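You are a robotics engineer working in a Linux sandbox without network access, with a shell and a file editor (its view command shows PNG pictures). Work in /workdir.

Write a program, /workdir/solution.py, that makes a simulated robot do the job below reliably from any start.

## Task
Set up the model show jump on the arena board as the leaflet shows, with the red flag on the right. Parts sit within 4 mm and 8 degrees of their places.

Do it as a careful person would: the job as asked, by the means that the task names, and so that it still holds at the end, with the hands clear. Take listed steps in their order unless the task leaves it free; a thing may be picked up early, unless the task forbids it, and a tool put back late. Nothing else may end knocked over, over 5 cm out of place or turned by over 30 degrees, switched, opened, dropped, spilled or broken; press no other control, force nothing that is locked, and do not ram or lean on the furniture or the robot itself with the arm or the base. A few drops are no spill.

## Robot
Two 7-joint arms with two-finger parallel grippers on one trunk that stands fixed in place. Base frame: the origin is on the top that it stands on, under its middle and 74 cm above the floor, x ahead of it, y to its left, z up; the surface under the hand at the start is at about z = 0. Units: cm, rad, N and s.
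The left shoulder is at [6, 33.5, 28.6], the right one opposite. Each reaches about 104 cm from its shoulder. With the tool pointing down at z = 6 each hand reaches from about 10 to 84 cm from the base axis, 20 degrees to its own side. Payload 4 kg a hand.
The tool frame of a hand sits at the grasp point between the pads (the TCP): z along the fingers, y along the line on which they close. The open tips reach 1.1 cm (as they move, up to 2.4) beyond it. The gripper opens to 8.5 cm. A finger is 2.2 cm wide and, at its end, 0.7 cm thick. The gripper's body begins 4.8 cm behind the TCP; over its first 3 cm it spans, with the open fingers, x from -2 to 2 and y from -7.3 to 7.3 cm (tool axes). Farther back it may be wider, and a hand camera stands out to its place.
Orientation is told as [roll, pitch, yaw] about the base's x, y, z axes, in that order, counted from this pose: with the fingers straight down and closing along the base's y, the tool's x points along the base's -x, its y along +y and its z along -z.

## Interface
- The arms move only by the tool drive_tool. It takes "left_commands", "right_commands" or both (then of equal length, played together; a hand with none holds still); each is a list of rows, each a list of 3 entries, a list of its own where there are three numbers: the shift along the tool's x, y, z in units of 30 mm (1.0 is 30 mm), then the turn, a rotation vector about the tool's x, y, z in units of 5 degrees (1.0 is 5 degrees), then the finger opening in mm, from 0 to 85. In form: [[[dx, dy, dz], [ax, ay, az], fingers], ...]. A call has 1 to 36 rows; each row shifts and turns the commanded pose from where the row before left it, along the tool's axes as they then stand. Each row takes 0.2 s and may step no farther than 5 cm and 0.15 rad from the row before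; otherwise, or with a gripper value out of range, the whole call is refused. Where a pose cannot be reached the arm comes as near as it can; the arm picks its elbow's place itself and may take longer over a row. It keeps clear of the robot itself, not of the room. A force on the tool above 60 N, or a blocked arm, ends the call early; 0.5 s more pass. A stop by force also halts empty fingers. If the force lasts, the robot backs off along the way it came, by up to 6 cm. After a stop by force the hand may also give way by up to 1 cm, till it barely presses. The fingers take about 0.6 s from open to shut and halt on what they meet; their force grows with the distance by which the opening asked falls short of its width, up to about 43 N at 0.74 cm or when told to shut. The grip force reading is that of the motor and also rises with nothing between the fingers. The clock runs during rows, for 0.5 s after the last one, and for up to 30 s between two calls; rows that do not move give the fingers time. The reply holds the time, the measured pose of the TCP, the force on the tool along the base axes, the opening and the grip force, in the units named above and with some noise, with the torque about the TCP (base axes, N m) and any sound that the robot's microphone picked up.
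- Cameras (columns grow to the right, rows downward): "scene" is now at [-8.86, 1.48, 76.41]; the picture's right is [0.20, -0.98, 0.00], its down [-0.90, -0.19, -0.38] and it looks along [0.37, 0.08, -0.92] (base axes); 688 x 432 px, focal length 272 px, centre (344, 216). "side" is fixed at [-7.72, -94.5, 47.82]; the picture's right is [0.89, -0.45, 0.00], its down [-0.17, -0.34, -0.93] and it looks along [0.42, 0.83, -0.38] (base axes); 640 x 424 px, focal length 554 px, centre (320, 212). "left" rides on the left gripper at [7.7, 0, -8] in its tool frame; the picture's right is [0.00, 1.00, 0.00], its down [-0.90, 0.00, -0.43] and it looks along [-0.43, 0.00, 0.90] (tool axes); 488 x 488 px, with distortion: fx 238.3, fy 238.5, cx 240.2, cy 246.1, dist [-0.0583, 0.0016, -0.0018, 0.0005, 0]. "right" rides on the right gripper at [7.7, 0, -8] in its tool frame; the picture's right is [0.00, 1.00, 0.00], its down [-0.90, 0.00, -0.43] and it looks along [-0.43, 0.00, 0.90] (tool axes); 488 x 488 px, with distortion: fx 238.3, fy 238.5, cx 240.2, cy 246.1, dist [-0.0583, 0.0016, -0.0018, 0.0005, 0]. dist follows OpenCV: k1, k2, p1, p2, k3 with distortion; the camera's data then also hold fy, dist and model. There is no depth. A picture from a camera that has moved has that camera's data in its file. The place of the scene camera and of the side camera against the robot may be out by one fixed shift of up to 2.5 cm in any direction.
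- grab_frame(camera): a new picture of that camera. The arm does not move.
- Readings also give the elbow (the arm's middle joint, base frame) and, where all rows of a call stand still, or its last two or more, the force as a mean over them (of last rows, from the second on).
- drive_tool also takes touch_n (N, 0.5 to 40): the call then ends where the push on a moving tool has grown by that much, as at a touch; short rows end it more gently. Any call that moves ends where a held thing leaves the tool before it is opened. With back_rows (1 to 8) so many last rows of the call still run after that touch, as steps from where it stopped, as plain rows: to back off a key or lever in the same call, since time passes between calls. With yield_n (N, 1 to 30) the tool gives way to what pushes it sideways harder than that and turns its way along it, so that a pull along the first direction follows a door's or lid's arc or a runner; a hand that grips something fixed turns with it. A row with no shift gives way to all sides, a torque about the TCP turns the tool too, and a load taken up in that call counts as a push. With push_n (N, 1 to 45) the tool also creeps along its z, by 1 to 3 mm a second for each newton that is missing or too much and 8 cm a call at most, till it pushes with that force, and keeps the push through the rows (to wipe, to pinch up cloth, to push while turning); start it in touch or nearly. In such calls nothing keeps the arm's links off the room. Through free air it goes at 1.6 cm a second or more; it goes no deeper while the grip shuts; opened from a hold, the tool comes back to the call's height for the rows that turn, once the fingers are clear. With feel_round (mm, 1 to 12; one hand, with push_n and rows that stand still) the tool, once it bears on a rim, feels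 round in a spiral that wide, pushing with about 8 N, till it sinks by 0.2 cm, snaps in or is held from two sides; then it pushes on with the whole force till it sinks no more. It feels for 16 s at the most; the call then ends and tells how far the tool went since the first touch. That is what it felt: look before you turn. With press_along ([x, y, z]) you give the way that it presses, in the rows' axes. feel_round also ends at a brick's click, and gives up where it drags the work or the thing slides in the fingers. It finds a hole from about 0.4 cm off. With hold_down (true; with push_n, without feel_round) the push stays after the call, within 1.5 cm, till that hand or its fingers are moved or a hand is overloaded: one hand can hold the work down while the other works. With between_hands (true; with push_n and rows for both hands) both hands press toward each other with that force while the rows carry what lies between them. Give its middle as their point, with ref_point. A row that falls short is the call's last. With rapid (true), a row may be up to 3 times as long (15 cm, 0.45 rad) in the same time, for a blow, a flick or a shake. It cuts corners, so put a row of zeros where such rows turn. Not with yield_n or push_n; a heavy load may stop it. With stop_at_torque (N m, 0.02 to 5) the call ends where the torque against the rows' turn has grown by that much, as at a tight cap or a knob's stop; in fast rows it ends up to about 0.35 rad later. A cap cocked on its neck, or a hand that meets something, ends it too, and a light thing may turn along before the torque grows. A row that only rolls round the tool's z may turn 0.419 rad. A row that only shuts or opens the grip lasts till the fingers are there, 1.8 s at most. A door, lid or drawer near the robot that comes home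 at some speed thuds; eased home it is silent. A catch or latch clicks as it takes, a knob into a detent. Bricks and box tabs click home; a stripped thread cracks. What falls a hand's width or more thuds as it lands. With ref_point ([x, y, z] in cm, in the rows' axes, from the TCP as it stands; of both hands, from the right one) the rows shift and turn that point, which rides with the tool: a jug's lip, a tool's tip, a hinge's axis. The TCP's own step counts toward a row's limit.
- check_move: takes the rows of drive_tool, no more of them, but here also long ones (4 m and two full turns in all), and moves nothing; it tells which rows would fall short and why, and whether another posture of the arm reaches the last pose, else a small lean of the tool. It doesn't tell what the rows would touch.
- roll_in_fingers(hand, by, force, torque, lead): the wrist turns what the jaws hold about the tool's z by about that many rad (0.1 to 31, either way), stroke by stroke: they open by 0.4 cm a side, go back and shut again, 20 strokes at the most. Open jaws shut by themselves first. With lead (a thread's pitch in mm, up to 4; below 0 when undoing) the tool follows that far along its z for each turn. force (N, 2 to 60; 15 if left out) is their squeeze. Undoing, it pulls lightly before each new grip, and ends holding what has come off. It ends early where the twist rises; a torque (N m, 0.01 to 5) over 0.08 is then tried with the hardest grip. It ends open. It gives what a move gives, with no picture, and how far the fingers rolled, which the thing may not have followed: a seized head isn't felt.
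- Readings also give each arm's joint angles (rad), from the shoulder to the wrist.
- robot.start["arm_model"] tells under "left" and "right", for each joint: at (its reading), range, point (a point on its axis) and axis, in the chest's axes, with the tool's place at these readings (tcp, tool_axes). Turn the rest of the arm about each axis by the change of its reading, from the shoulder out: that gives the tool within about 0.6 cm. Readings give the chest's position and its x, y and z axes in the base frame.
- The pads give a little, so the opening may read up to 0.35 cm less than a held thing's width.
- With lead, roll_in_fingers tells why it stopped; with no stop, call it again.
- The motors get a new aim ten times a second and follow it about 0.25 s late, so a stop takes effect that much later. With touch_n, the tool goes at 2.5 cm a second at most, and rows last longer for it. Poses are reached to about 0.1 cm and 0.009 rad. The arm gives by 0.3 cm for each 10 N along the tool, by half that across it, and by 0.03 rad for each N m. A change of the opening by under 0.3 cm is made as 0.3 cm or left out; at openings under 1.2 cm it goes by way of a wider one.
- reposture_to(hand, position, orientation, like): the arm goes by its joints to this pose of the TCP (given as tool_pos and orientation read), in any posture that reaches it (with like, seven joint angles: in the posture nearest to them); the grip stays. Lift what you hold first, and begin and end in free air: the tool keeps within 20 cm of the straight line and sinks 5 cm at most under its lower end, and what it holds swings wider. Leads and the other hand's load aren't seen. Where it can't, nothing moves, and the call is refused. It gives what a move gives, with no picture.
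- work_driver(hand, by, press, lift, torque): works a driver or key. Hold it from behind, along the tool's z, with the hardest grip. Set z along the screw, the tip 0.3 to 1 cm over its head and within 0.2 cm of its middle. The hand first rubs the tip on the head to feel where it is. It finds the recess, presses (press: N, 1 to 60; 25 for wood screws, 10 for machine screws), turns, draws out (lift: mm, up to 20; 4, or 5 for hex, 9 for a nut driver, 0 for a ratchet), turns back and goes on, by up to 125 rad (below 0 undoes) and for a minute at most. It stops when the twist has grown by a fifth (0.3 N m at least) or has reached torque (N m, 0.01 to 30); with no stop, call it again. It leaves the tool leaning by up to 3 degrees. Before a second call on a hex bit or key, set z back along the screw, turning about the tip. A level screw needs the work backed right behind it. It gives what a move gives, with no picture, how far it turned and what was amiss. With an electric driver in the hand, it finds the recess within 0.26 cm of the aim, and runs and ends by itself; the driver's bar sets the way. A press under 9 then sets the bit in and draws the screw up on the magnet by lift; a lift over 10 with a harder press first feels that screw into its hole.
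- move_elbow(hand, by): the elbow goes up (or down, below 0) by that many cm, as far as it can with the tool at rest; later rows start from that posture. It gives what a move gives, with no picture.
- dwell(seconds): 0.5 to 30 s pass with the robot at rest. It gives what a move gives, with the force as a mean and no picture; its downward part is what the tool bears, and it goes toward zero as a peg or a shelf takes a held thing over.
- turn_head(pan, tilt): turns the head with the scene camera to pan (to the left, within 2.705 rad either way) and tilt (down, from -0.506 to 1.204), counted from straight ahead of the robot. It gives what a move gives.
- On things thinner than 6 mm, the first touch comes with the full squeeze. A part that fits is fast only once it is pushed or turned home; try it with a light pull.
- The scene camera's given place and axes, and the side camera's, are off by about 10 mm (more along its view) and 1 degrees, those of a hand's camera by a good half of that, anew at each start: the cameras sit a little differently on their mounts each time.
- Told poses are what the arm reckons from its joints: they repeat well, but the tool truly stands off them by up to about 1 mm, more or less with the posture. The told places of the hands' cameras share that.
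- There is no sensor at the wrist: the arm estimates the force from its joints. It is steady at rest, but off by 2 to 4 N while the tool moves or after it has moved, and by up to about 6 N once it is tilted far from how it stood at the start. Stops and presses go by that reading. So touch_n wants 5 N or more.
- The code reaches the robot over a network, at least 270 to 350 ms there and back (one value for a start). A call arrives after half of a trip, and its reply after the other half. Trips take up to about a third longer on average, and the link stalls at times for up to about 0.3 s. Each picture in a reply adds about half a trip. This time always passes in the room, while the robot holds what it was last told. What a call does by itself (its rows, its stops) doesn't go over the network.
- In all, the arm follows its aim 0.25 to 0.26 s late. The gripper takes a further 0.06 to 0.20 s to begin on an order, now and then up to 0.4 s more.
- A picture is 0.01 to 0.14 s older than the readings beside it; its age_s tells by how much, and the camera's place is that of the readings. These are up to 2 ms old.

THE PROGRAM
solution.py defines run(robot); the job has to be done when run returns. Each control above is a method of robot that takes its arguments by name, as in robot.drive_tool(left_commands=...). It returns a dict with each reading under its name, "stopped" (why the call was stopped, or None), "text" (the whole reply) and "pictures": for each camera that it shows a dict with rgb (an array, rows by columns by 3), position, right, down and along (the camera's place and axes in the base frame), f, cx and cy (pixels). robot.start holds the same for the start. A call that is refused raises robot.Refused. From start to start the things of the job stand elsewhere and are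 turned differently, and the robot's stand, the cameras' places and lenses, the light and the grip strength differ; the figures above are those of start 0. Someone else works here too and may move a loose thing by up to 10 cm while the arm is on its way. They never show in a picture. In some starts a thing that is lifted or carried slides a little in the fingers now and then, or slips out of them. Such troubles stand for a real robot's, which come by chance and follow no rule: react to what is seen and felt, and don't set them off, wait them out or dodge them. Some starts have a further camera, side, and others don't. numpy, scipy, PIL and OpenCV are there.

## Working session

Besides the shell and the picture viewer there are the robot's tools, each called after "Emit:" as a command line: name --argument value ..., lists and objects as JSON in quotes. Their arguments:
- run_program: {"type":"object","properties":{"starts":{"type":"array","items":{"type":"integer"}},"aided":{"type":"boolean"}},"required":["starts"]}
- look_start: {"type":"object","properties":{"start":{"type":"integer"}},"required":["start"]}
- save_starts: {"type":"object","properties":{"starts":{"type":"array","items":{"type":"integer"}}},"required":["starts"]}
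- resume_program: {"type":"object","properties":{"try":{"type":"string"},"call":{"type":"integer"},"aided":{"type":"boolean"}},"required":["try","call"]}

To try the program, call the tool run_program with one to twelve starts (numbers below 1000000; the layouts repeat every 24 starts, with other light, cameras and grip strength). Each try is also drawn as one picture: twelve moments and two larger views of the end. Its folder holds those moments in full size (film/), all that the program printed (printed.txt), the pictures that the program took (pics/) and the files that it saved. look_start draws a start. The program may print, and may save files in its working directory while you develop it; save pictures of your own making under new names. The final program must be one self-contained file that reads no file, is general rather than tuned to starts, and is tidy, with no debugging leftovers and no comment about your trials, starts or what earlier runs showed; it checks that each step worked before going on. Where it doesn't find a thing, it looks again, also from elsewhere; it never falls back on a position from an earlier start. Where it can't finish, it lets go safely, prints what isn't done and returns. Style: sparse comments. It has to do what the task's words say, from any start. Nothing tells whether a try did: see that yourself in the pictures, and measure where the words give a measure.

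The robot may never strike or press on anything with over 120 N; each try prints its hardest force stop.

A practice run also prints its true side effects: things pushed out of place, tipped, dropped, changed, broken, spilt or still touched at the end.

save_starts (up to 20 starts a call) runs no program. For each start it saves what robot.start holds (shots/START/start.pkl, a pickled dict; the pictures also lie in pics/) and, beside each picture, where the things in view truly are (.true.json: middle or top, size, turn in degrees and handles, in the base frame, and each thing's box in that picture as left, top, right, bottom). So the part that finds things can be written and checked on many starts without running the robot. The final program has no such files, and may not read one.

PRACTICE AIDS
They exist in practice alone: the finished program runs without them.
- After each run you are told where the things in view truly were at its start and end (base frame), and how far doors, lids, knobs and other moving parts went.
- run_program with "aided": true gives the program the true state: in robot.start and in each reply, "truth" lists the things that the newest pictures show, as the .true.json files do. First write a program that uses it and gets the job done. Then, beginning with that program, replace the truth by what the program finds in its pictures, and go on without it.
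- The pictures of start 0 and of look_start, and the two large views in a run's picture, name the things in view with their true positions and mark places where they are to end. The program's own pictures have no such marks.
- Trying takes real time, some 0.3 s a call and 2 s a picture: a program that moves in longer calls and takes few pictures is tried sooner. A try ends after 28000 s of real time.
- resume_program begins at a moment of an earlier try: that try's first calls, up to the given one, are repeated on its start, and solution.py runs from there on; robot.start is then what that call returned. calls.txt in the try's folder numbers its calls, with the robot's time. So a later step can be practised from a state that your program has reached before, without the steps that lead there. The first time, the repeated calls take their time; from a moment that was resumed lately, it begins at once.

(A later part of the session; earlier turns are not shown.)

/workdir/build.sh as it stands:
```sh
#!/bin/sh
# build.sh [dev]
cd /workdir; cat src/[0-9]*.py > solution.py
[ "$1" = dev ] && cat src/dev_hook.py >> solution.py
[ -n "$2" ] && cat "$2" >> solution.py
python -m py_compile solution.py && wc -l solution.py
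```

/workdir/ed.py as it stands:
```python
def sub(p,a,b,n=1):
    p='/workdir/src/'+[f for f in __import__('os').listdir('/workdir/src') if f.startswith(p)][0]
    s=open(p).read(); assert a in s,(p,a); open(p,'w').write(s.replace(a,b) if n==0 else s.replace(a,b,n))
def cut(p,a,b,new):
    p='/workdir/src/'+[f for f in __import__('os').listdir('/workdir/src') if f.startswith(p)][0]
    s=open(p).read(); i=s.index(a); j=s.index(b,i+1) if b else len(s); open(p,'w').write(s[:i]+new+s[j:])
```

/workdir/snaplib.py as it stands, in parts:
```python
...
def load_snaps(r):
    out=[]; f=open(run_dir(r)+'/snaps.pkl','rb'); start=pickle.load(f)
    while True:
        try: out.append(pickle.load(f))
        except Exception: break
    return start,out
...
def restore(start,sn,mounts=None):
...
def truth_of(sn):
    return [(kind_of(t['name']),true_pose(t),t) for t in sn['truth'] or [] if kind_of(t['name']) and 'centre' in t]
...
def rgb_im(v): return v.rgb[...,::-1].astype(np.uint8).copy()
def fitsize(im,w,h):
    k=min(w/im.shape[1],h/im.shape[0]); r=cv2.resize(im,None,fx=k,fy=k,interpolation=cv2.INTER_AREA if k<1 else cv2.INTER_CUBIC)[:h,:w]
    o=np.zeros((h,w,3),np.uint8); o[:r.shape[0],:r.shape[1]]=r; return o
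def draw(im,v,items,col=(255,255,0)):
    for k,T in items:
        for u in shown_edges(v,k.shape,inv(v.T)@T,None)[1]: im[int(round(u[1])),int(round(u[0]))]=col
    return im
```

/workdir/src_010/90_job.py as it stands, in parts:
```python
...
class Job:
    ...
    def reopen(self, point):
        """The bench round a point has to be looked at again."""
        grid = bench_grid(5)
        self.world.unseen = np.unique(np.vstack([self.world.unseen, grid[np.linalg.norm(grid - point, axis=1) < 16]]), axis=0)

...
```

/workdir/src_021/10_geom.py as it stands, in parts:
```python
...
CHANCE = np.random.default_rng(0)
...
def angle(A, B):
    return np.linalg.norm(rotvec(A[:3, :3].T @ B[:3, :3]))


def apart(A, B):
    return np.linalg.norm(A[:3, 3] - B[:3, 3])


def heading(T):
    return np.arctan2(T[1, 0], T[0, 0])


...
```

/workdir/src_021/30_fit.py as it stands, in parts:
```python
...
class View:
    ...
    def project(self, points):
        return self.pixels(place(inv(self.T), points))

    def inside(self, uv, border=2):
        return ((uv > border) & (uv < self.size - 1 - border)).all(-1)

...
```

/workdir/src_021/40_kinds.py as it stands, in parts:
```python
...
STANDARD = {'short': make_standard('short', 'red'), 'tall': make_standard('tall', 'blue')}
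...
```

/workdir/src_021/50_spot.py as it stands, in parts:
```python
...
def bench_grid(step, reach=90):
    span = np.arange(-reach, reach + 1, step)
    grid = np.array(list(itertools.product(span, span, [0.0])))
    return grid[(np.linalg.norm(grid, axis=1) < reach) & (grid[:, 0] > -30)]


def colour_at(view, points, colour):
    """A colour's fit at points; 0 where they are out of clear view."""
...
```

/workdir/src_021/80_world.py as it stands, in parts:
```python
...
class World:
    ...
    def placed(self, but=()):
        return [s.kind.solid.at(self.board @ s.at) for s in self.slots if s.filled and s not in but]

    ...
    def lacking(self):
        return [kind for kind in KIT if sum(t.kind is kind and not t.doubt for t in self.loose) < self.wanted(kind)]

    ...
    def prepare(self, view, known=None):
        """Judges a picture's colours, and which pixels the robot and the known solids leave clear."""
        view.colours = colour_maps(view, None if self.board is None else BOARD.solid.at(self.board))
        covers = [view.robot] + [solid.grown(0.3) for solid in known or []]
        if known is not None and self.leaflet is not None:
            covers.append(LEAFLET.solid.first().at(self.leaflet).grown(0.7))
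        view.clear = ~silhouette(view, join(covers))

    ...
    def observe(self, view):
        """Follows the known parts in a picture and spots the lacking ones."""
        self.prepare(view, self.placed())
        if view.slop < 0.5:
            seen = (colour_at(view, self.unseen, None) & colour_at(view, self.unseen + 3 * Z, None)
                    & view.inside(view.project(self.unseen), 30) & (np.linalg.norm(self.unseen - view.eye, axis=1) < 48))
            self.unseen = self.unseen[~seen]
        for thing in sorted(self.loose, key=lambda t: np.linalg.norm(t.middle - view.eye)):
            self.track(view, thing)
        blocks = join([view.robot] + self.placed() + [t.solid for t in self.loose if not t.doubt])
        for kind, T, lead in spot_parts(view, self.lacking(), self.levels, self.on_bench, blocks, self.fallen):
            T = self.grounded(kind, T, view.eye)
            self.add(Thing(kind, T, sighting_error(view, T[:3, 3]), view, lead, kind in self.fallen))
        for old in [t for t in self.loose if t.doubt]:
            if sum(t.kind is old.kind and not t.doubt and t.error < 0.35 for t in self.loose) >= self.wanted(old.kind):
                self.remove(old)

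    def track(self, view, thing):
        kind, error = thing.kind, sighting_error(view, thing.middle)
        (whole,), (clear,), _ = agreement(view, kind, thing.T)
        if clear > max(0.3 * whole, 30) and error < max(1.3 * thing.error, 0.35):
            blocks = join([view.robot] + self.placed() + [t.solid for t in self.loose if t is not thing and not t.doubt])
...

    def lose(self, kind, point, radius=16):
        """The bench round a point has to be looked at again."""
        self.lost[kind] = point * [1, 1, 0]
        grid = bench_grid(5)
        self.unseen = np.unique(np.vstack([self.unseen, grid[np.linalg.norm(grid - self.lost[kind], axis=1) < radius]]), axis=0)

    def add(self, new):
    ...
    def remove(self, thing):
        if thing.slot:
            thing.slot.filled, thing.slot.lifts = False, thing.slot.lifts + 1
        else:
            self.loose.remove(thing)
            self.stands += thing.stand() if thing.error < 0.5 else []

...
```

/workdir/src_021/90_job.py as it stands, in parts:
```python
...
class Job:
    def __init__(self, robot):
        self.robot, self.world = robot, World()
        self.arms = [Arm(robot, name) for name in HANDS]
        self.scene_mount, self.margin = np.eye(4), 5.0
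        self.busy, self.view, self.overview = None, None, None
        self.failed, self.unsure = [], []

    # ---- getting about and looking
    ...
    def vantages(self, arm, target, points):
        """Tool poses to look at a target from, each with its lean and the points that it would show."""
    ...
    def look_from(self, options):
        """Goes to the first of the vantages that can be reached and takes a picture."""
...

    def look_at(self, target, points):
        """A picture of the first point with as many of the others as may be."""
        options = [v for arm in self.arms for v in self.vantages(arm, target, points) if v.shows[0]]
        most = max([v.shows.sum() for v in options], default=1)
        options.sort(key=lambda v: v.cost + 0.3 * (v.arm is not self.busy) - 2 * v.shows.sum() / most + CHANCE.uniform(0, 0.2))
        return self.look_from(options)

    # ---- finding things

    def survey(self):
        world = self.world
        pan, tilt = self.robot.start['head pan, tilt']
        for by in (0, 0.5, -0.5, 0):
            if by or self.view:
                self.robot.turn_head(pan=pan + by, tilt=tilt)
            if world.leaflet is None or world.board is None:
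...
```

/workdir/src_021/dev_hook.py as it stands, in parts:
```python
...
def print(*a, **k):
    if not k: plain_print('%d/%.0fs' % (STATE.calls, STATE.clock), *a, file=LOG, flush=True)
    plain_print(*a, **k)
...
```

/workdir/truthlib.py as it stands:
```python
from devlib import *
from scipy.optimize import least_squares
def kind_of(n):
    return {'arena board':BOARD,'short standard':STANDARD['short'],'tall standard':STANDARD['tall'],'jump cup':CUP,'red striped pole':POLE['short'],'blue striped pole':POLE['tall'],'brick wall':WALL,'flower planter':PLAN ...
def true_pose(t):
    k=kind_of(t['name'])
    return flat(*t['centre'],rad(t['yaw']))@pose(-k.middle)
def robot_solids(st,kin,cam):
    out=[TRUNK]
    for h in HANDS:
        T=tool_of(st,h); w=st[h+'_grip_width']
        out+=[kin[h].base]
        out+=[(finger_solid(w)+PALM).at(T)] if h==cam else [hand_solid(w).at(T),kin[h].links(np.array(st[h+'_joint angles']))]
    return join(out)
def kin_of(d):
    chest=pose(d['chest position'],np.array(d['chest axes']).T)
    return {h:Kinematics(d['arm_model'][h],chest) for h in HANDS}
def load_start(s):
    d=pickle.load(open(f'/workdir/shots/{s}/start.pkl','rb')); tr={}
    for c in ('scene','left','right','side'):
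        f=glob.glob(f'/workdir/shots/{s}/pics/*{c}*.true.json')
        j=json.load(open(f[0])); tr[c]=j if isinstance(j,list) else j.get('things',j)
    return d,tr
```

View /workdir/v/a.png

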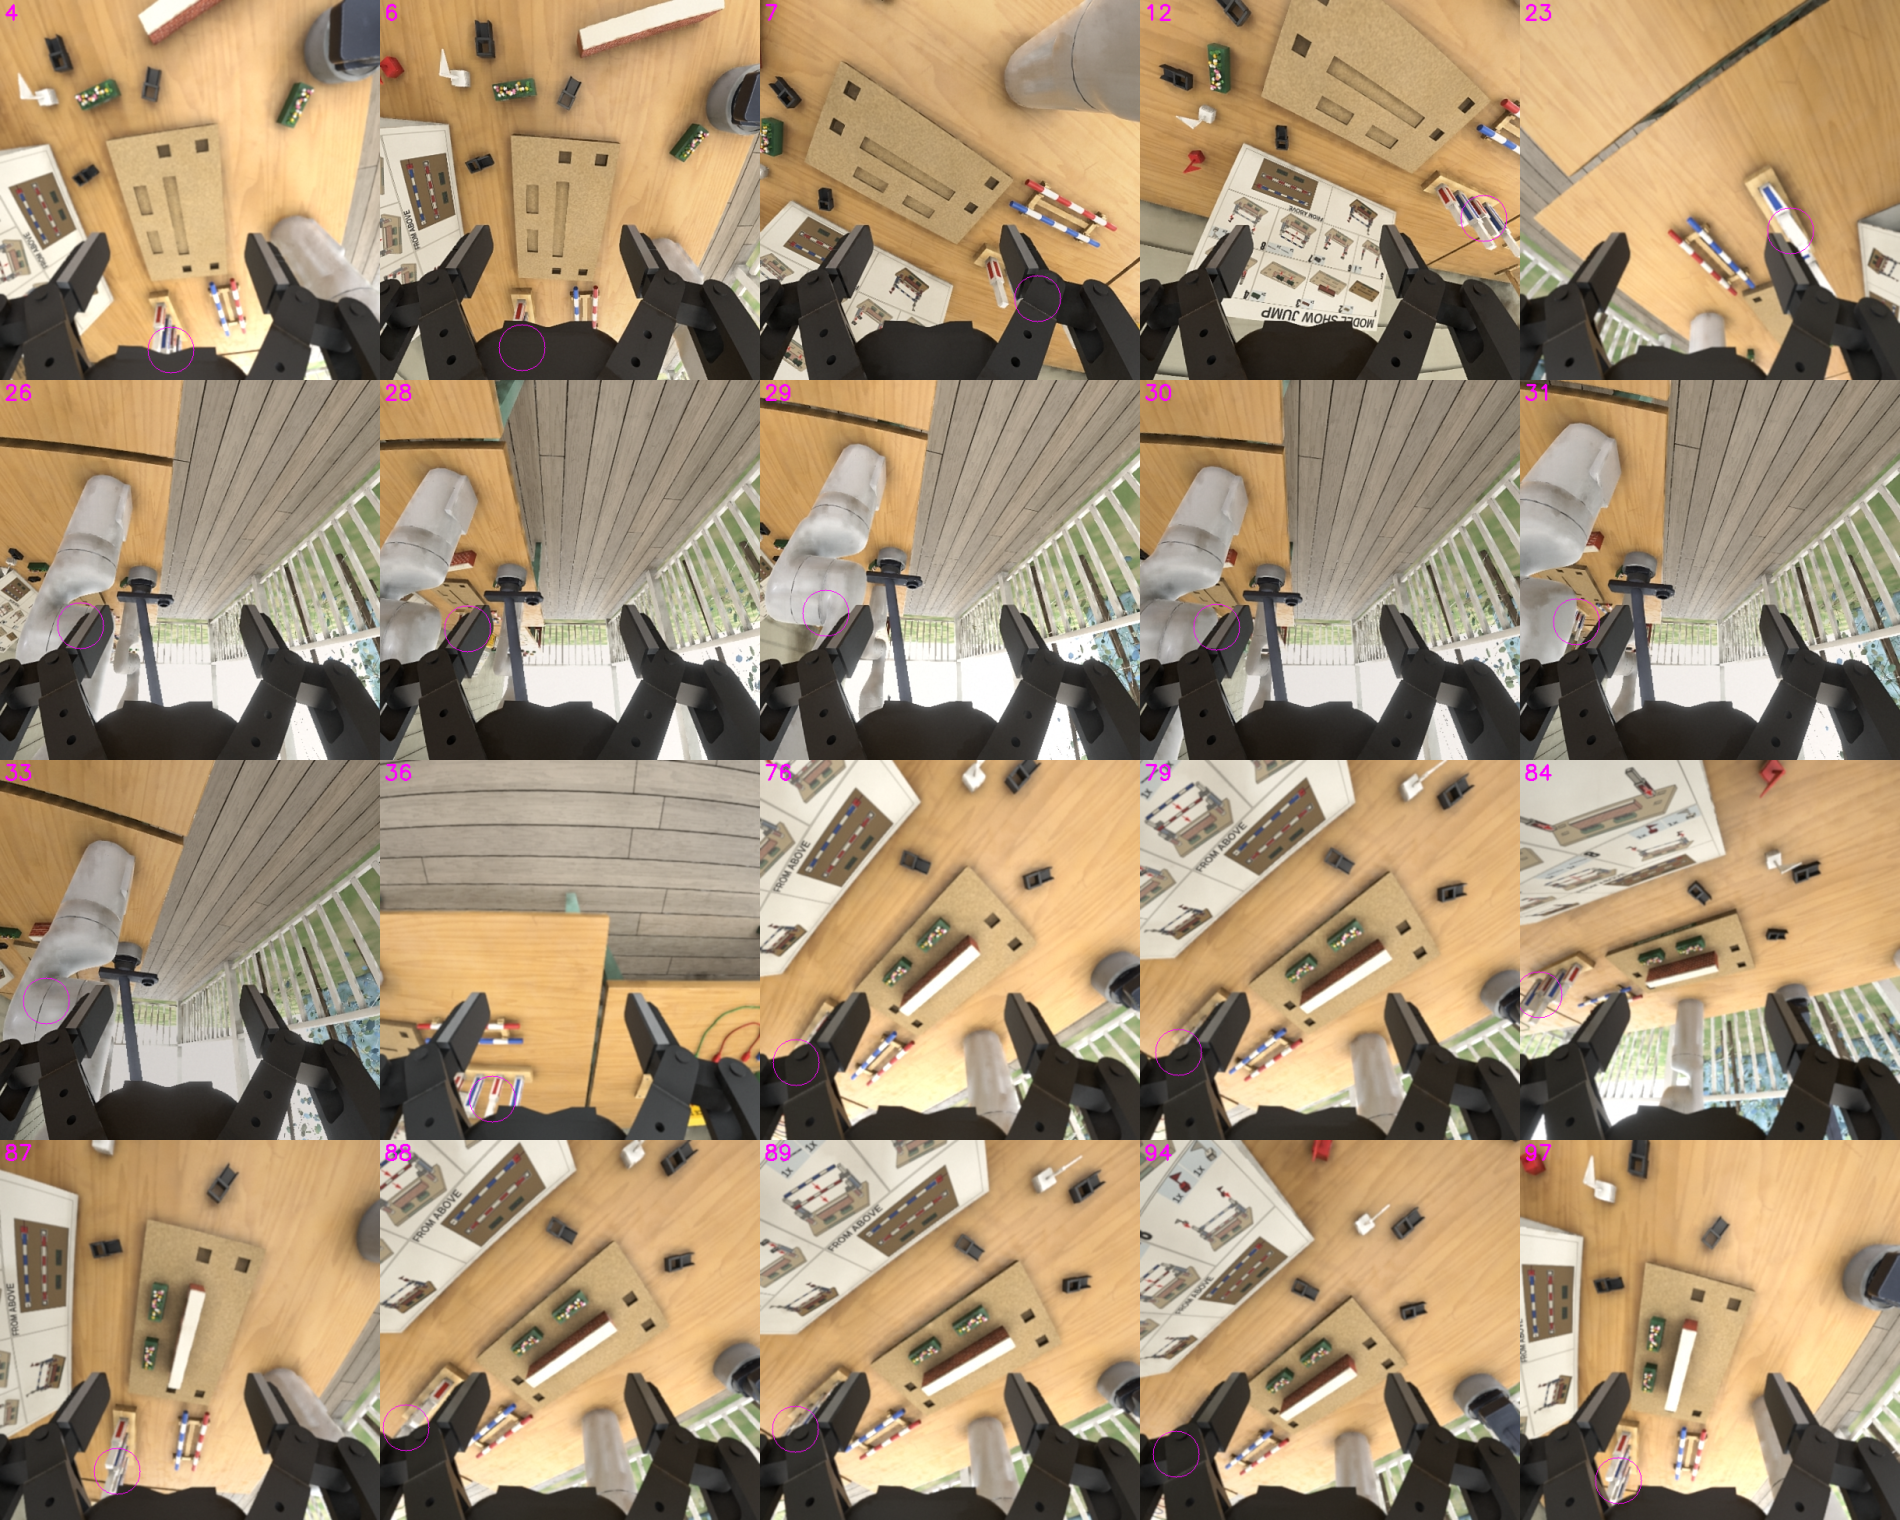

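```bash
cd /workdir && grep -n -B6 -A8 "grip fit 0.0" runs/037_start1239/log.txt | grep -v "drive\|repos" | cut -c1-220 | head -40; cat src/dev_hook.py; cat ed.py
```

```text
273-135/387s observe ('lack', ['tall standard'], [('blue pole', '[47.31 41.43  1.81] y46.7 t0.1', 0.19, 1.0), ('red pole', '[43.64 44.88  1.77] y-133.3 t0.1', 0.2, 1.0), ('short standard', '[56.71 36.27  0.55] y48.9 t0.1
274-135/387s choose ('short standard', '[56.71 36.27  0.55] y48.9 t0.1', 'left', 'w', 1.4, '[56.72 36.26 12.17] y48.9 t0.1', 'the right short standard', 'cost -0.2') (0.3s)
278-139/397s PIC 51 left <module>>take>study
279:139/397s grip fit 0.08 moved [ 0.  0. -0.] [-0.  0.  0.]
280:139/397s grip fit 0.07 moved [-0.  0. -0.] [-0.  0.  0.]
281:139/397s grip fit 0.09 moved [-0.   -0.06 -0.  ] [-0.  0.  0.]
284-141/400s Trying again: the fingers missed the short standard.
285-141/400s choose ('short standard', '[56.71 36.27  0.55] y48.9 t0.1', 'left', 'w', 1.4, '[56.72 36.26 12.17] y-131.1 t0.1', 'the right short standard', 'cost 0.8') (0.4s)
287-143/408s PIC 52 left _run_code><module>>approach
288-143/408s observe ('lack', [], [('blue pole', '[47.31 41.41  1.82] y46.8 t0.1', 0.17, 1.0), ('red pole', '[43.65 44.85  1.79] y-133.3 t0.1', 0.19, 1.0), ('short standard', '[56.74 36.24  0.57] y51.1 t0.1', 0.13, 1.0),
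289-143/408s choose ('short standard', '[56.74 36.24  0.57] y51.1 t0.1', 'left', 'w', 1.4, '[56.75 36.22 12.18] y-128.9 t0.1', 'the right short standard', 'cost -0.2') (0.3s)


# ---- development only: records every picture with the program's state, and logs the calls
import pickle, sys, time, traceback
np.set_printoptions(precision=3, suppress=True, linewidth=200)
LOG, SNAP = open('log.txt', 'w'), open('snaps.pkl', 'wb')
STATE = SimpleNamespace(job=None, clock=0.0, calls=0, pics=0, reply=None)
MAX_CLOCK = 2600
def note(*a):
    print('%d/%.0fs' % (STATE.calls, STATE.clock), *a, file=LOG, flush=True)
def brief(T):
    return '%s y%.1f t%.1f' % (T[:3, 3].round(2), np.degrees(heading(T)), np.degrees(np.arccos(min(1, abs(T[2, 2])))))
def snapshot(job):
    w = job.world
    return dict(board=w.board, house=w.house, leaflet=w.leaflet, stands=[(s.c, s.R, s.h) for s in w.stands], unseen=w.unseen,
                loose=[(t.kind.name, t.T, t.error, t.doubt) for t in w.loose], leads=[t.lead for t in w.loose], rough=[t.rough for t in w.loose], filled=[s.name for s in w.slots if s.filled],
                fallen=[k.name for k in w.fallen], scene_mount=job.scene_mount, margin=job.margin, busy=job.busy and job.busy.name,
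                arms={a.name: dict(tool=a.tool, aim=a.aim, q=a.q, width=a.width, opening=a.opening, mount=a.mount, hold=a.hold,
                                   load=a.load and a.load.kind.name) for a in job.arms})
class Recorder:
    def __init__(s, robot):
        s.robot, s.start, s.Refused = robot, robot.start, robot.Refused
    def __getattr__(s, name):
        def call(**kw):
            try:
                r = getattr(s.robot, name)(**kw)
            except s.Refused as e:
                note(name, 'REFUSED', e); raise
            if r.get('clock', 0) > MAX_CLOCK: raise SystemExit('dev cap')
            STATE.calls += 1; STATE.clock = r.get('clock', STATE.clock)
            where = [f.name for f in traceback.extract_stack()[-9:-1] if f.name not in ('call', 'drive', 'look', 'wrapped', 'run', 'build', 'plain_run')]
            if name == 'grab_frame':
                pic = dict(r['pictures'][kw['camera']]); pic['rgb'] = cv2.imencode('.png', pic['rgb'])[1]
                pickle.dump(dict(snapshot(STATE.job), where=where, cam=kw['camera'], pic=pic, truth=r.get('truth'), call=STATE.calls), SNAP); SNAP.flush()
                note('PIC', STATE.pics, kw['camera'], '>'.join(where[-3:])); STATE.pics += 1
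            elif name != 'turn_head':
                h = kw.get('hand') or ('left' if 'left_commands' in kw else 'right')
                T = pose(r[h + '_tool_pos'], Rotation.from_euler('xyz', r[h + '_orientation']).as_matrix() @ DOWN)
                a = STATE.job.arms[h == 'right']
                extra = r['text'] if 'feel_round' in kw or (r['stopped'] and 'as much as was asked' not in r['stopped']) or 'short' in r['text'] or 'sound' in r['text'] else ''
                note('   ', name[:5], h[0], '>'.join(where[-2:]), len(kw.get(h + '_commands', [])), brief(T), 'err', (T - a.aim)[:3, 3].round(2), '%.2f' % np.degrees(angle(T, a.aim)),
                     'w', r[h + '_grip_width'], 'F', r[h + '_contact_force'], 'q', np.round(r[h + '_joint angles'], 1), 'TOUCH' if r['stopped'] else '', ' | '.join(l for l in extra.split('\n') if not l.startswith(('left_', 'right_', 'chest', 'head', 'clock')))[:700])
            return r
        return call
def logged(owner, name, tell):
    f = owner[name] if isinstance(owner, dict) else getattr(owner, name)
    def wrapped(*a, **k):
        t = time.process_time(); r = f(*a, **k)
        note(name, tell(r, *a), '(%.1fs)' % (time.process_time() - t)); return r
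    owner.__setitem__(name, wrapped) if isinstance(owner, dict) else setattr(owner, name, wrapped)
logged(Job, 'drag_clear', lambda r, j, t: (r, t.kind.name, brief(t.T)))
logged(Job, 'choose', lambda p, *a: p and (p.thing.kind.name, brief(p.thing.T), p.arm.name, 'w', p.grasp.width, brief(p.grasp.tool), getattr(p.goal, 'name', 'STAGE'), 'cost %.1f' % p.cost))
logged(World, 'observe', lambda r, w, v: ('lack', [k.name for k in w.lacking()], [(t.kind.name, brief(t.T), float(round(t.error, 2)), 'DOUBT' if t.doubt else float(round(t.lead, 2))) for t in w.loose if t.view is v or t.doubt]))
logged(World, 'see_board', lambda T, *a: None if T is None else brief(T))
logged(World, 'see_slot', lambda r, w, v, b, s: (s.name, r))
logged(Job, 'standing_off', lambda r, *a: 'above %.2f beside %.2f' % r)
logged(Job, 'sight_slot', lambda T, j, p: (brief(T), 'off', (place(p.arm.tool @ p.arm.hold, (0, 0, 0)) - place(T @ p.arm.hold, (0, 0, 0))).round(2).tolist()))
logged(globals(), 'see_load', lambda r, v, arm, *a: ('score %.2f' % r[1], 'moved', (r[0] - arm.hold)[:3, 3].round(2).tolist(), np.degrees(rotvec(r[0][:3, :3] @ arm.hold[:3, :3].T)).round(1).tolist()))
logged(globals(), 'fit_mount', lambda r, *a: (r[0][:3, 3], np.degrees(rotvec(r[0][:3, :3])), brief(r[1])))
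logged(globals(), 'find_board', lambda T, *a: None if T is None else brief(T))
logged(globals(), 'triangulate', lambda r, views, k, *a: (k.name, brief(r[0]), 'up %.2f' % r[0][2, 2], np.round(r[1].astype(float), 2).tolist(), 'lead %.2f' % r[2]))
logged(globals(), 'likeness', lambda r, *a: len(r.points))
plain_fit_hold = fit_hold
def fit_hold(view, arm, hold, shapes, blocks):
    r = plain_fit_hold(view, arm, hold, shapes, blocks)
    if len(shapes) == 1: note('grip fit %.2f' % r[1], 'moved', (r[0] - hold)[:3, 3].round(2), np.degrees(rotvec(r[0][:3, :3] @ hold[:3, :3].T)).round(1))
    return r
plain_init, plain_run, plain_print = Job.__init__, run, print
def init(self, robot):
    STATE.job = self; plain_init(self, robot)
Job.__init__ = init
def print(*a, **k):
    if not k: plain_print('%d/%.0fs' % (STATE.calls, STATE.clock), *a, file=LOG, flush=True)
    plain_print(*a, **k)
def run(robot):
    t = time.time()
    pickle.dump({k: v for k, v in robot.start.items() if k != 'pictures'}, SNAP)
    plain_run(Recorder(robot))
    print('sim %.0f s, real %.0f s, %d pictures' % (STATE.clock, time.time() - t, STATE.pics))

def sub(p,a,b,n=1):
    p='/workdir/src/'+[f for f in __import__('os').listdir('/workdir/src') if f.startswith(p)][0]
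    s=open(p).read(); assert a in s,(p,a); open(p,'w').write(s.replace(a,b) if n==0 else s.replace(a,b,n))
def cut(p,a,b,new):
    p='/workdir/src/'+[f for f in __import__('os').listdir('/workdir/src') if f.startswith(p)][0]
    s=open(p).read(); i=s.index(a); j=s.index(b,i+1) if b else len(s); open(p,'w').write(s[:i]+new+s[j:])
```

```bash
cd /workdir && export OMP_NUM_THREADS=1 && cat > u2.py <<'EOF'
from snaplib import *
start,sns=load_snaps('runs/037_start1239')
ims=[]
for i in (49,50,51,52,53):
    sn=sns[i]; job,arm,v=restore(start,sn)
    im=rgb_im(v); items=[(t.kind,t.T) for t in job.world.loose if t.kind in STANDARD.values()]
    ims.append(fitsize(im,380,380)); 
    ims.append(fitsize(draw(im.copy(),v,items),380,380))
    print(i,[(k.name,np.round(T[:3,3],2).tolist(),round(np.degrees(heading(T)))) for k,T,t in truth_of(sn) if k in STANDARD.values()])
cv2.imwrite('v/a.png',np.vstack([np.hstack(ims[0::2]),np.hstack(ims[1::2])]))
EOF
python u2.py; sed -n 262,300p runs/037_start1239/log.txt | cut -c1-260
```

```text
49 [('short standard', [56.8, 36.1, 0.5], -131), ('short standard', [37.6, 24.3, 0.6], 42), ('tall standard', [60.4, 40.4, 0.5], -131), ('tall standard', [53.1, 31.9, 0.5], -131)]
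50 [('short standard', [56.8, 36.1, 0.5], -131), ('short standard', [37.6, 24.3, 0.6], 42), ('tall standard', [60.4, 40.4, 0.5], -131), ('tall standard', [53.1, 31.9, 0.5], -131)]
51 [('short standard', [56.8, 36.1, 0.5], -131), ('short standard', [37.6, 24.3, 0.6], 42), ('tall standard', [60.4, 40.4, 0.5], -131), ('tall standard', [53.1, 31.9, 0.5], -131)]
52 [('short standard', [56.8, 36.1, 0.5], -131), ('short standard', [37.6, 24.3, 0.6], 42), ('tall standard', [60.4, 40.4, 0.5], -131), ('tall standard', [53.1, 31.9, 0.5], -131)]
53 [('short standard', [56.8, 36.2, 0.5], -128), ('short standard', [37.6, 24.3, 0.6], 42), ('tall standard', [60.4, 40.4, 0.5], -131), ('tall standard', [53.1, 31.9, 0.5], -131)]
129/377s sight_slot ('[37.57 24.36 12.2 ] y42.0 t0.1', 'off', [-0.04, -0.05, 0.06]) (0.6s)
129/377s standing_off above 0.07 beside 0.07 (0.0s)
130/379s     drive l let_go>move 1 [37.53 24.35 12.26] y42.1 t0.1 err [ 0.01  0.   -0.05] 0.13 w 1.4 F [-1.1, 1.1, 0.9] q [ 0.3  0.3  0.   2.2 -0.   0.6 -1. ]  
131/380s     drive l let_go>set_fingers 3 [37.53 24.35 12.26] y42.1 t0.1 err [ 0.01  0.   -0.04] 0.09 w 2.19 F [-0.9, 1.1, 0.9] q [ 0.3  0.3  0.   2.2 -0.   0.6 -1. ]  
132/383s     drive l fit_in>let_go 7 [37.57 24.41 20.84] y42.1 t0.2 err [0.05 0.05 0.06] 0.16 w 2.19 F [-2.2, 0.3, 1.2] q [ 0.3  0.2  0.   2.  -0.   0.9 -1. ]  
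133/383s PIC 49 left _run_code><module>>fit_in
133/383s see_board [27.62 15.41  0.01] y-137.9 t0.1 (0.1s)
133/383s see_slot ('the left short standard', True) (0.0s)
133/383s choose ('short standard', '[57.52 36.11  0.52] y47.8 t0.1', 'left', 'w', 1.4, '[57.52 36.09 12.13] y47.8 t0.0', 'the right short standard', 'cost 0.5') (0.4s)
134/387s     drive l approach>travel 10 [57.49 36.16 20.51] y47.9 t0.3 err [-0.04  0.07 -0.12] 0.32 w 5.0 F [-0.4, -0.4, 0.1] q [ 0.   0.6  0.1  1.4 -0.1  1.2 -0.7]  
135/387s PIC 50 left _run_code><module>>approach
135/387s observe ('lack', ['tall standard'], [('blue pole', '[47.31 41.43  1.81] y46.7 t0.1', 0.19, 1.0), ('red pole', '[43.64 44.88  1.77] y-133.3 t0.1', 0.2, 1.0), ('short standard', '[56.71 36.27  0.55] y48.9 t0.1', 0.13, 1.0), ('tall standard', '[61.68 40.
135/387s choose ('short standard', '[56.71 36.27  0.55] y48.9 t0.1', 'left', 'w', 1.4, '[56.72 36.26 12.17] y48.9 t0.1', 'the right short standard', 'cost -0.2') (0.3s)
136/391s     drive l <module>>take 3 [56.8  36.27 20.7 ] y48.9 t0.3 err [0.07 0.02 0.03] 0.20 w 2.89 F [0.0, -0.1, 0.2] q [ 0.   0.6  0.1  1.4 -0.1  1.2 -0.7]  
137/395s     drive l take>move 19 [56.79 36.26 12.05] y48.9 t0.3 err [ 0.07  0.   -0.12] 0.28 w 2.89 F [-1.5, 0.0, 1.6] q [ 0.   0.7  0.1  1.6 -0.1  0.9 -0.7]  
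138/397s     drive l take>set_fingers 3 [56.79 36.26 12.1 ] y48.9 t0.3 err [ 0.05  0.   -0.03] 0.15 w 1.4 F [-1.6, 0.1, 1.8] q [ 0.   0.7  0.1  1.6 -0.1  0.9 -0.7]  
139/397s PIC 51 left <module>>take>study
139/397s grip fit 0.08 moved [ 0.  0. -0.] [-0.  0.  0.]
139/397s grip fit 0.07 moved [-0.  0. -0.] [-0.  0.  0.]
139/397s grip fit 0.09 moved [-0.   -0.06 -0.  ] [-0.  0.  0.]
140/399s     drive l take>set_fingers 3 [56.79 36.26 12.09] y48.9 t0.3 err [ 0.04  0.   -0.03] 0.11 w 2.89 F [-1.6, -0.1, 1.4] q [ 0.   0.7  0.1  1.6 -0.1  0.9 -0.7]  
141/400s     drive l take>move 3 [56.63 36.26 20.72] y48.9 t0.0 err [-0.1   0.01  0.05] 0.07 w 2.89 F [-1.6, -0.1, 0.4] q [ 0.   0.6  0.1  1.4 -0.1  1.2 -0.7]  
141/400s Trying again: the fingers missed the short standard.
141/400s choose ('short standard', '[56.71 36.27  0.55] y48.9 t0.1', 'left', 'w', 1.4, '[56.72 36.26 12.17] y-131.1 t0.1', 'the right short standard', 'cost 0.8') (0.4s)
142/408s     drive l approach>travel 30 [56.69 36.33 20.65] y-130.8 t0.2 err [-0.04  0.08 -0.02] 0.32 w 5.0 F [-1.8, 0.9, 0.2] q [-0.4  0.6 -0.6  1.4  0.4  1.2  2.1]  
143/408s PIC 52 left _run_code><module>>approach
143/408s observe ('lack', [], [('blue pole', '[47.31 41.41  1.82] y46.8 t0.1', 0.17, 1.0), ('red pole', '[43.65 44.85  1.79] y-133.3 t0.1', 0.19, 1.0), ('short standard', '[56.74 36.24  0.57] y51.1 t0.1', 0.13, 1.0), ('tall standard', '[60.41 40.59  0.54] y-12
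143/408s choose ('short standard', '[56.74 36.24  0.57] y51.1 t0.1', 'left', 'w', 1.4, '[56.75 36.22 12.18] y-128.9 t0.1', 'the right short standard', 'cost -0.2') (0.3s)
144/412s     drive l <module>>take 3 [56.71 36.17 20.64] y-128.9 t0.1 err [-0.06 -0.04 -0.04] 0.13 w 2.89 F [-1.7, 0.9, 0.0] q [-0.4  0.6 -0.6  1.4  0.4  1.2  2. ]  
145/416s     drive l take>move 19 [56.71 36.24 12.09] y-128.9 t0.1 err [-0.04  0.02 -0.09] 0.13 w 2.89 F [-1.6, 0.2, 0.5] q [-0.4  0.7 -0.5  1.5  0.4  1.   2. ]  
146/418s     drive l take>set_fingers 3 [56.7  36.24 12.1 ] y-128.9 t0.1 err [-0.04  0.02 -0.05] 0.09 w 1.4 F [-1.8, 0.0, 0.7] q [-0.4  0.7 -0.5  1.5  0.4  1.   2. ]  
147/418s PIC 53 left <module>>take>study
148/421s     drive l <module>>take 8 [56.75 36.19 18.19] y-128.9 t0.1 err [ 0.01 -0.03  0.05] 0.07 w 1.4 F [-2.4, 0.6, -0.3] q [-0.4  0.7 -0.6  1.5  0.4  1.1  2. ]  
149/429s     drive l bring>travel 34 [17.66  6.24 16.26] y-137.9 t0.1 err [ 0.07 -0.11 -0.07] 0.14 w 1.4 F [-0.4, 0.7, -0.5] q [ 0.4  0.3 -0.9  2.2  0.3  0.8  0.9]  
150/429s PIC 54 left <module>>fit_in>sight_slot
150/429s see_load ('score 0.97', 'moved', [-0.05, -0.03, -0.05], [0.1, -0.0, -0.0]) (0.4s)
150/429s see_board [27.63 15.46 -0.  ] y-138.0 t0.0 (0.1s)
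150/429s sight_slot ('[17.54  6.4  12.08] y-138.0 t0.1', 'off', [0.14, -0.19, 4.18]) (0.5s)
151/432s     drive l fit_in>poise 5 [17.62  6.34 14.22] y-137.8 t0.1 err [ 0.08 -0.06  0.04] 0.28 w 1.4 F [-1.1, 0.0, 1.4] q [ 0.5  0.3 -0.8  2.2  0.4  0.7  0.8]  
```

View /workdir/v/a.png

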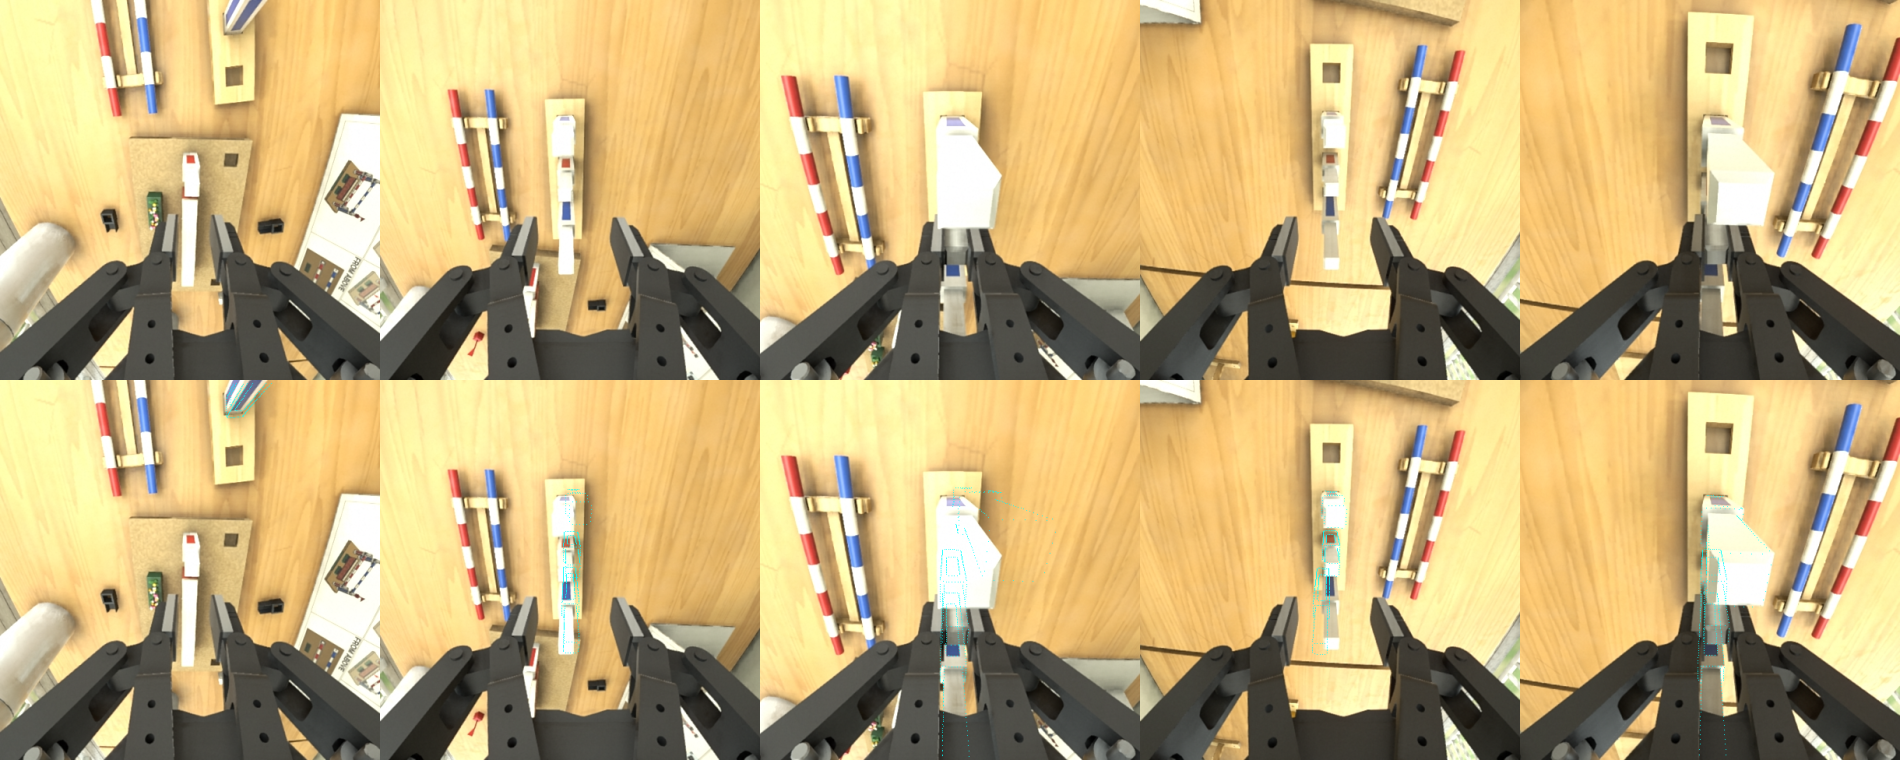

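```bash
cd /workdir && export OMP_NUM_THREADS=1 && python - <<'EOF'
from ed import *
sub('80','''        self.prepare(view, self.placed())
        if view.slop < 0.5:
            seen = (colour_at(view, self.unseen, None) & colour_at(view, self.unseen + 3 * Z, None)
                    & view.inside(view.project(self.unseen), 30) & (np.linalg.norm(self.unseen - view.eye, axis=1) < 48))
            self.unseen = self.unseen[~seen]
''','''        self.prepare(view, self.placed())
        points = self.unseen
        seen = (colour_at(view, points, None) & colour_at(view, points + 3 * Z, None) & (view.slop < 0.5)
                & view.inside(view.project(points), 30) & (np.linalg.norm(points - view.eye, axis=1) < 48))
        self.unseen = points[~seen]
''')
sub('80','''                self.remove(old)

    def track(''','''                self.remove(old)
        if any(kind in STANDARD.values() for kind in self.lacking()):  # in the rack, one can hide behind another
            for thing in [t for t in self.loose if t.kind in STANDARD.values()]:
                self.reopen(points[seen], thing.T[:3, 3], 6)

    def track(''')
sub('80','''    def lose(self, kind, point, radius=16):
        """The bench round a point has to be looked at again."""
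        self.lost[kind] = point * [1, 1, 0]
        grid = bench_grid(5)
        self.unseen = np.unique(np.vstack([self.unseen, grid[np.linalg.norm(grid - self.lost[kind], axis=1) < radius]]), axis=0)
''','''    def reopen(self, points, near, radius):
        """Those of some points on the bench that lie near another have to be looked at again."""
        self.unseen = np.unique(np.vstack([self.unseen, points[np.linalg.norm(points - near, axis=1) < radius]]), axis=0)

    def lose(self, kind, point, radius=16):
        self.lost[kind] = point * [1, 1, 0]
        self.reopen(bench_grid(5), self.lost[kind], radius)
''')
sub('90','''        self.failed, self.unsure = [], []
''','''        self.failed, self.unsure, self.visited = [], [], []
''')
cut('90','    def look_at(self','    # ---- finding things','''    def look_at(self, target, points):
        """A picture of the first point with as many of the others as may be, by choice from a new side."""
        options = [v for arm in self.arms for v in self.vantages(arm, target, points) if v.shows[0]]
        most = max([v.shows.sum() for v in options], default=1)

        def cost(v):
            stale = sum(apart(v.T, T) < 12 and angle(v.T, T) < 0.6 for T in self.visited)
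            return v.cost + 0.3 * (v.arm is not self.busy) - 2 * v.shows.sum() / most + 0.3 * stale + CHANCE.uniform(0, 0.2)

        view = self.look_from(sorted(options, key=cost))
        self.visited += [view.tool] if view else []
        return view

''')
EOF
./build.sh dev && grep -n "def apart" -A3 src/10*; grep -n "def angle" -A3 src/10*; grep -n "def inside" -A4 src/30*; grep -n "def project" -A4 src/30*; grep -n "def pixels" -A10 src/30*
```

```text
2540 solution.py
71:def apart(A, B):
72-    return np.linalg.norm(A[:3, 3] - B[:3, 3])
73-
74-
67:def angle(A, B):
68-    return np.linalg.norm(rotvec(A[:3, :3].T @ B[:3, :3]))
69-
70-
41:    def inside(self, uv, border=2):
42-        return ((uv > border) & (uv < self.size - 1 - border)).all(-1)
43-
44-    def rays(self, uv):
45-        K = np.array([[self.f[0], 0, self.centre[0]], [0, self.f[1], self.centre[1]], [0, 0, 1]])
38:    def project(self, points):
39-        return self.pixels(place(inv(self.T), points))
40-
41-    def inside(self, uv, border=2):
42-        return ((uv > border) & (uv < self.size - 1 - border)).all(-1)
28:    def pixels(self, p):
29-        """Pixels of points given in the camera's frame."""
30-        k1, k2, p1, p2, k3 = self.dist
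31-        depth = np.maximum(p[..., 2], 0.1 * np.hypot(p[..., 0], p[..., 1]) + 1e-3)
32-        x, y = p[..., 0] / depth, p[..., 1] / depth
33-        r = np.minimum(x * x + y * y, 3.0)
34-        scale = 1 + r * (k1 + r * (k2 + r * k3))
35-        return np.stack([x * scale + 2 * p1 * x * y + p2 * (r + 2 * x * x),
36-                         y * scale + p1 * (r + 2 * y * y) + 2 * p2 * x * y], -1) * self.f + self.centre
37-
38-    def project(self, points):
```

```bash
cd /workdir && export OMP_NUM_THREADS=1 && python - <<'EOF'
from snaplib import *
print(np.unique(np.vstack([np.zeros((0,3)),np.zeros((0,3))]),axis=0).shape)
start,sns=load_snaps('runs/037_start1238')
for i in (12,23,36,84):
    job,arm,v=restore(start,sns[i],sns[30]); w=job.world
    n=len(w.unseen); w.observe(v); print(i,n,len(w.unseen),[k.name for k in w.lacking()], w.unseen[np.linalg.norm(w.unseen-[38.8,59.7,0],axis=1)<12].tolist())
w.unseen=w.unseen[:0]; w.observe(v); print(w.unseen.shape)
EOF
rm -rf src_022; cp -r src src_022
```

```text
(0, 3)
12 557 555 ['short standard'] [[30.0, 65.0, 0.0], [35.0, 65.0, 0.0], [35.0, 70.0, 0.0], [40.0, 65.0, 0.0], [40.0, 70.0, 0.0], [45.0, 60.0, 0.0], [45.0, 65.0, 0.0], [50.0, 60.0, 0.0]]
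23 347 317 ['short standard'] [[35.0, 65.0, 0.0], [40.0, 70.0, 0.0]]
36 257 238 ['short standard'] []
84 121 121 ['short standard'] []
(0, 3)
```

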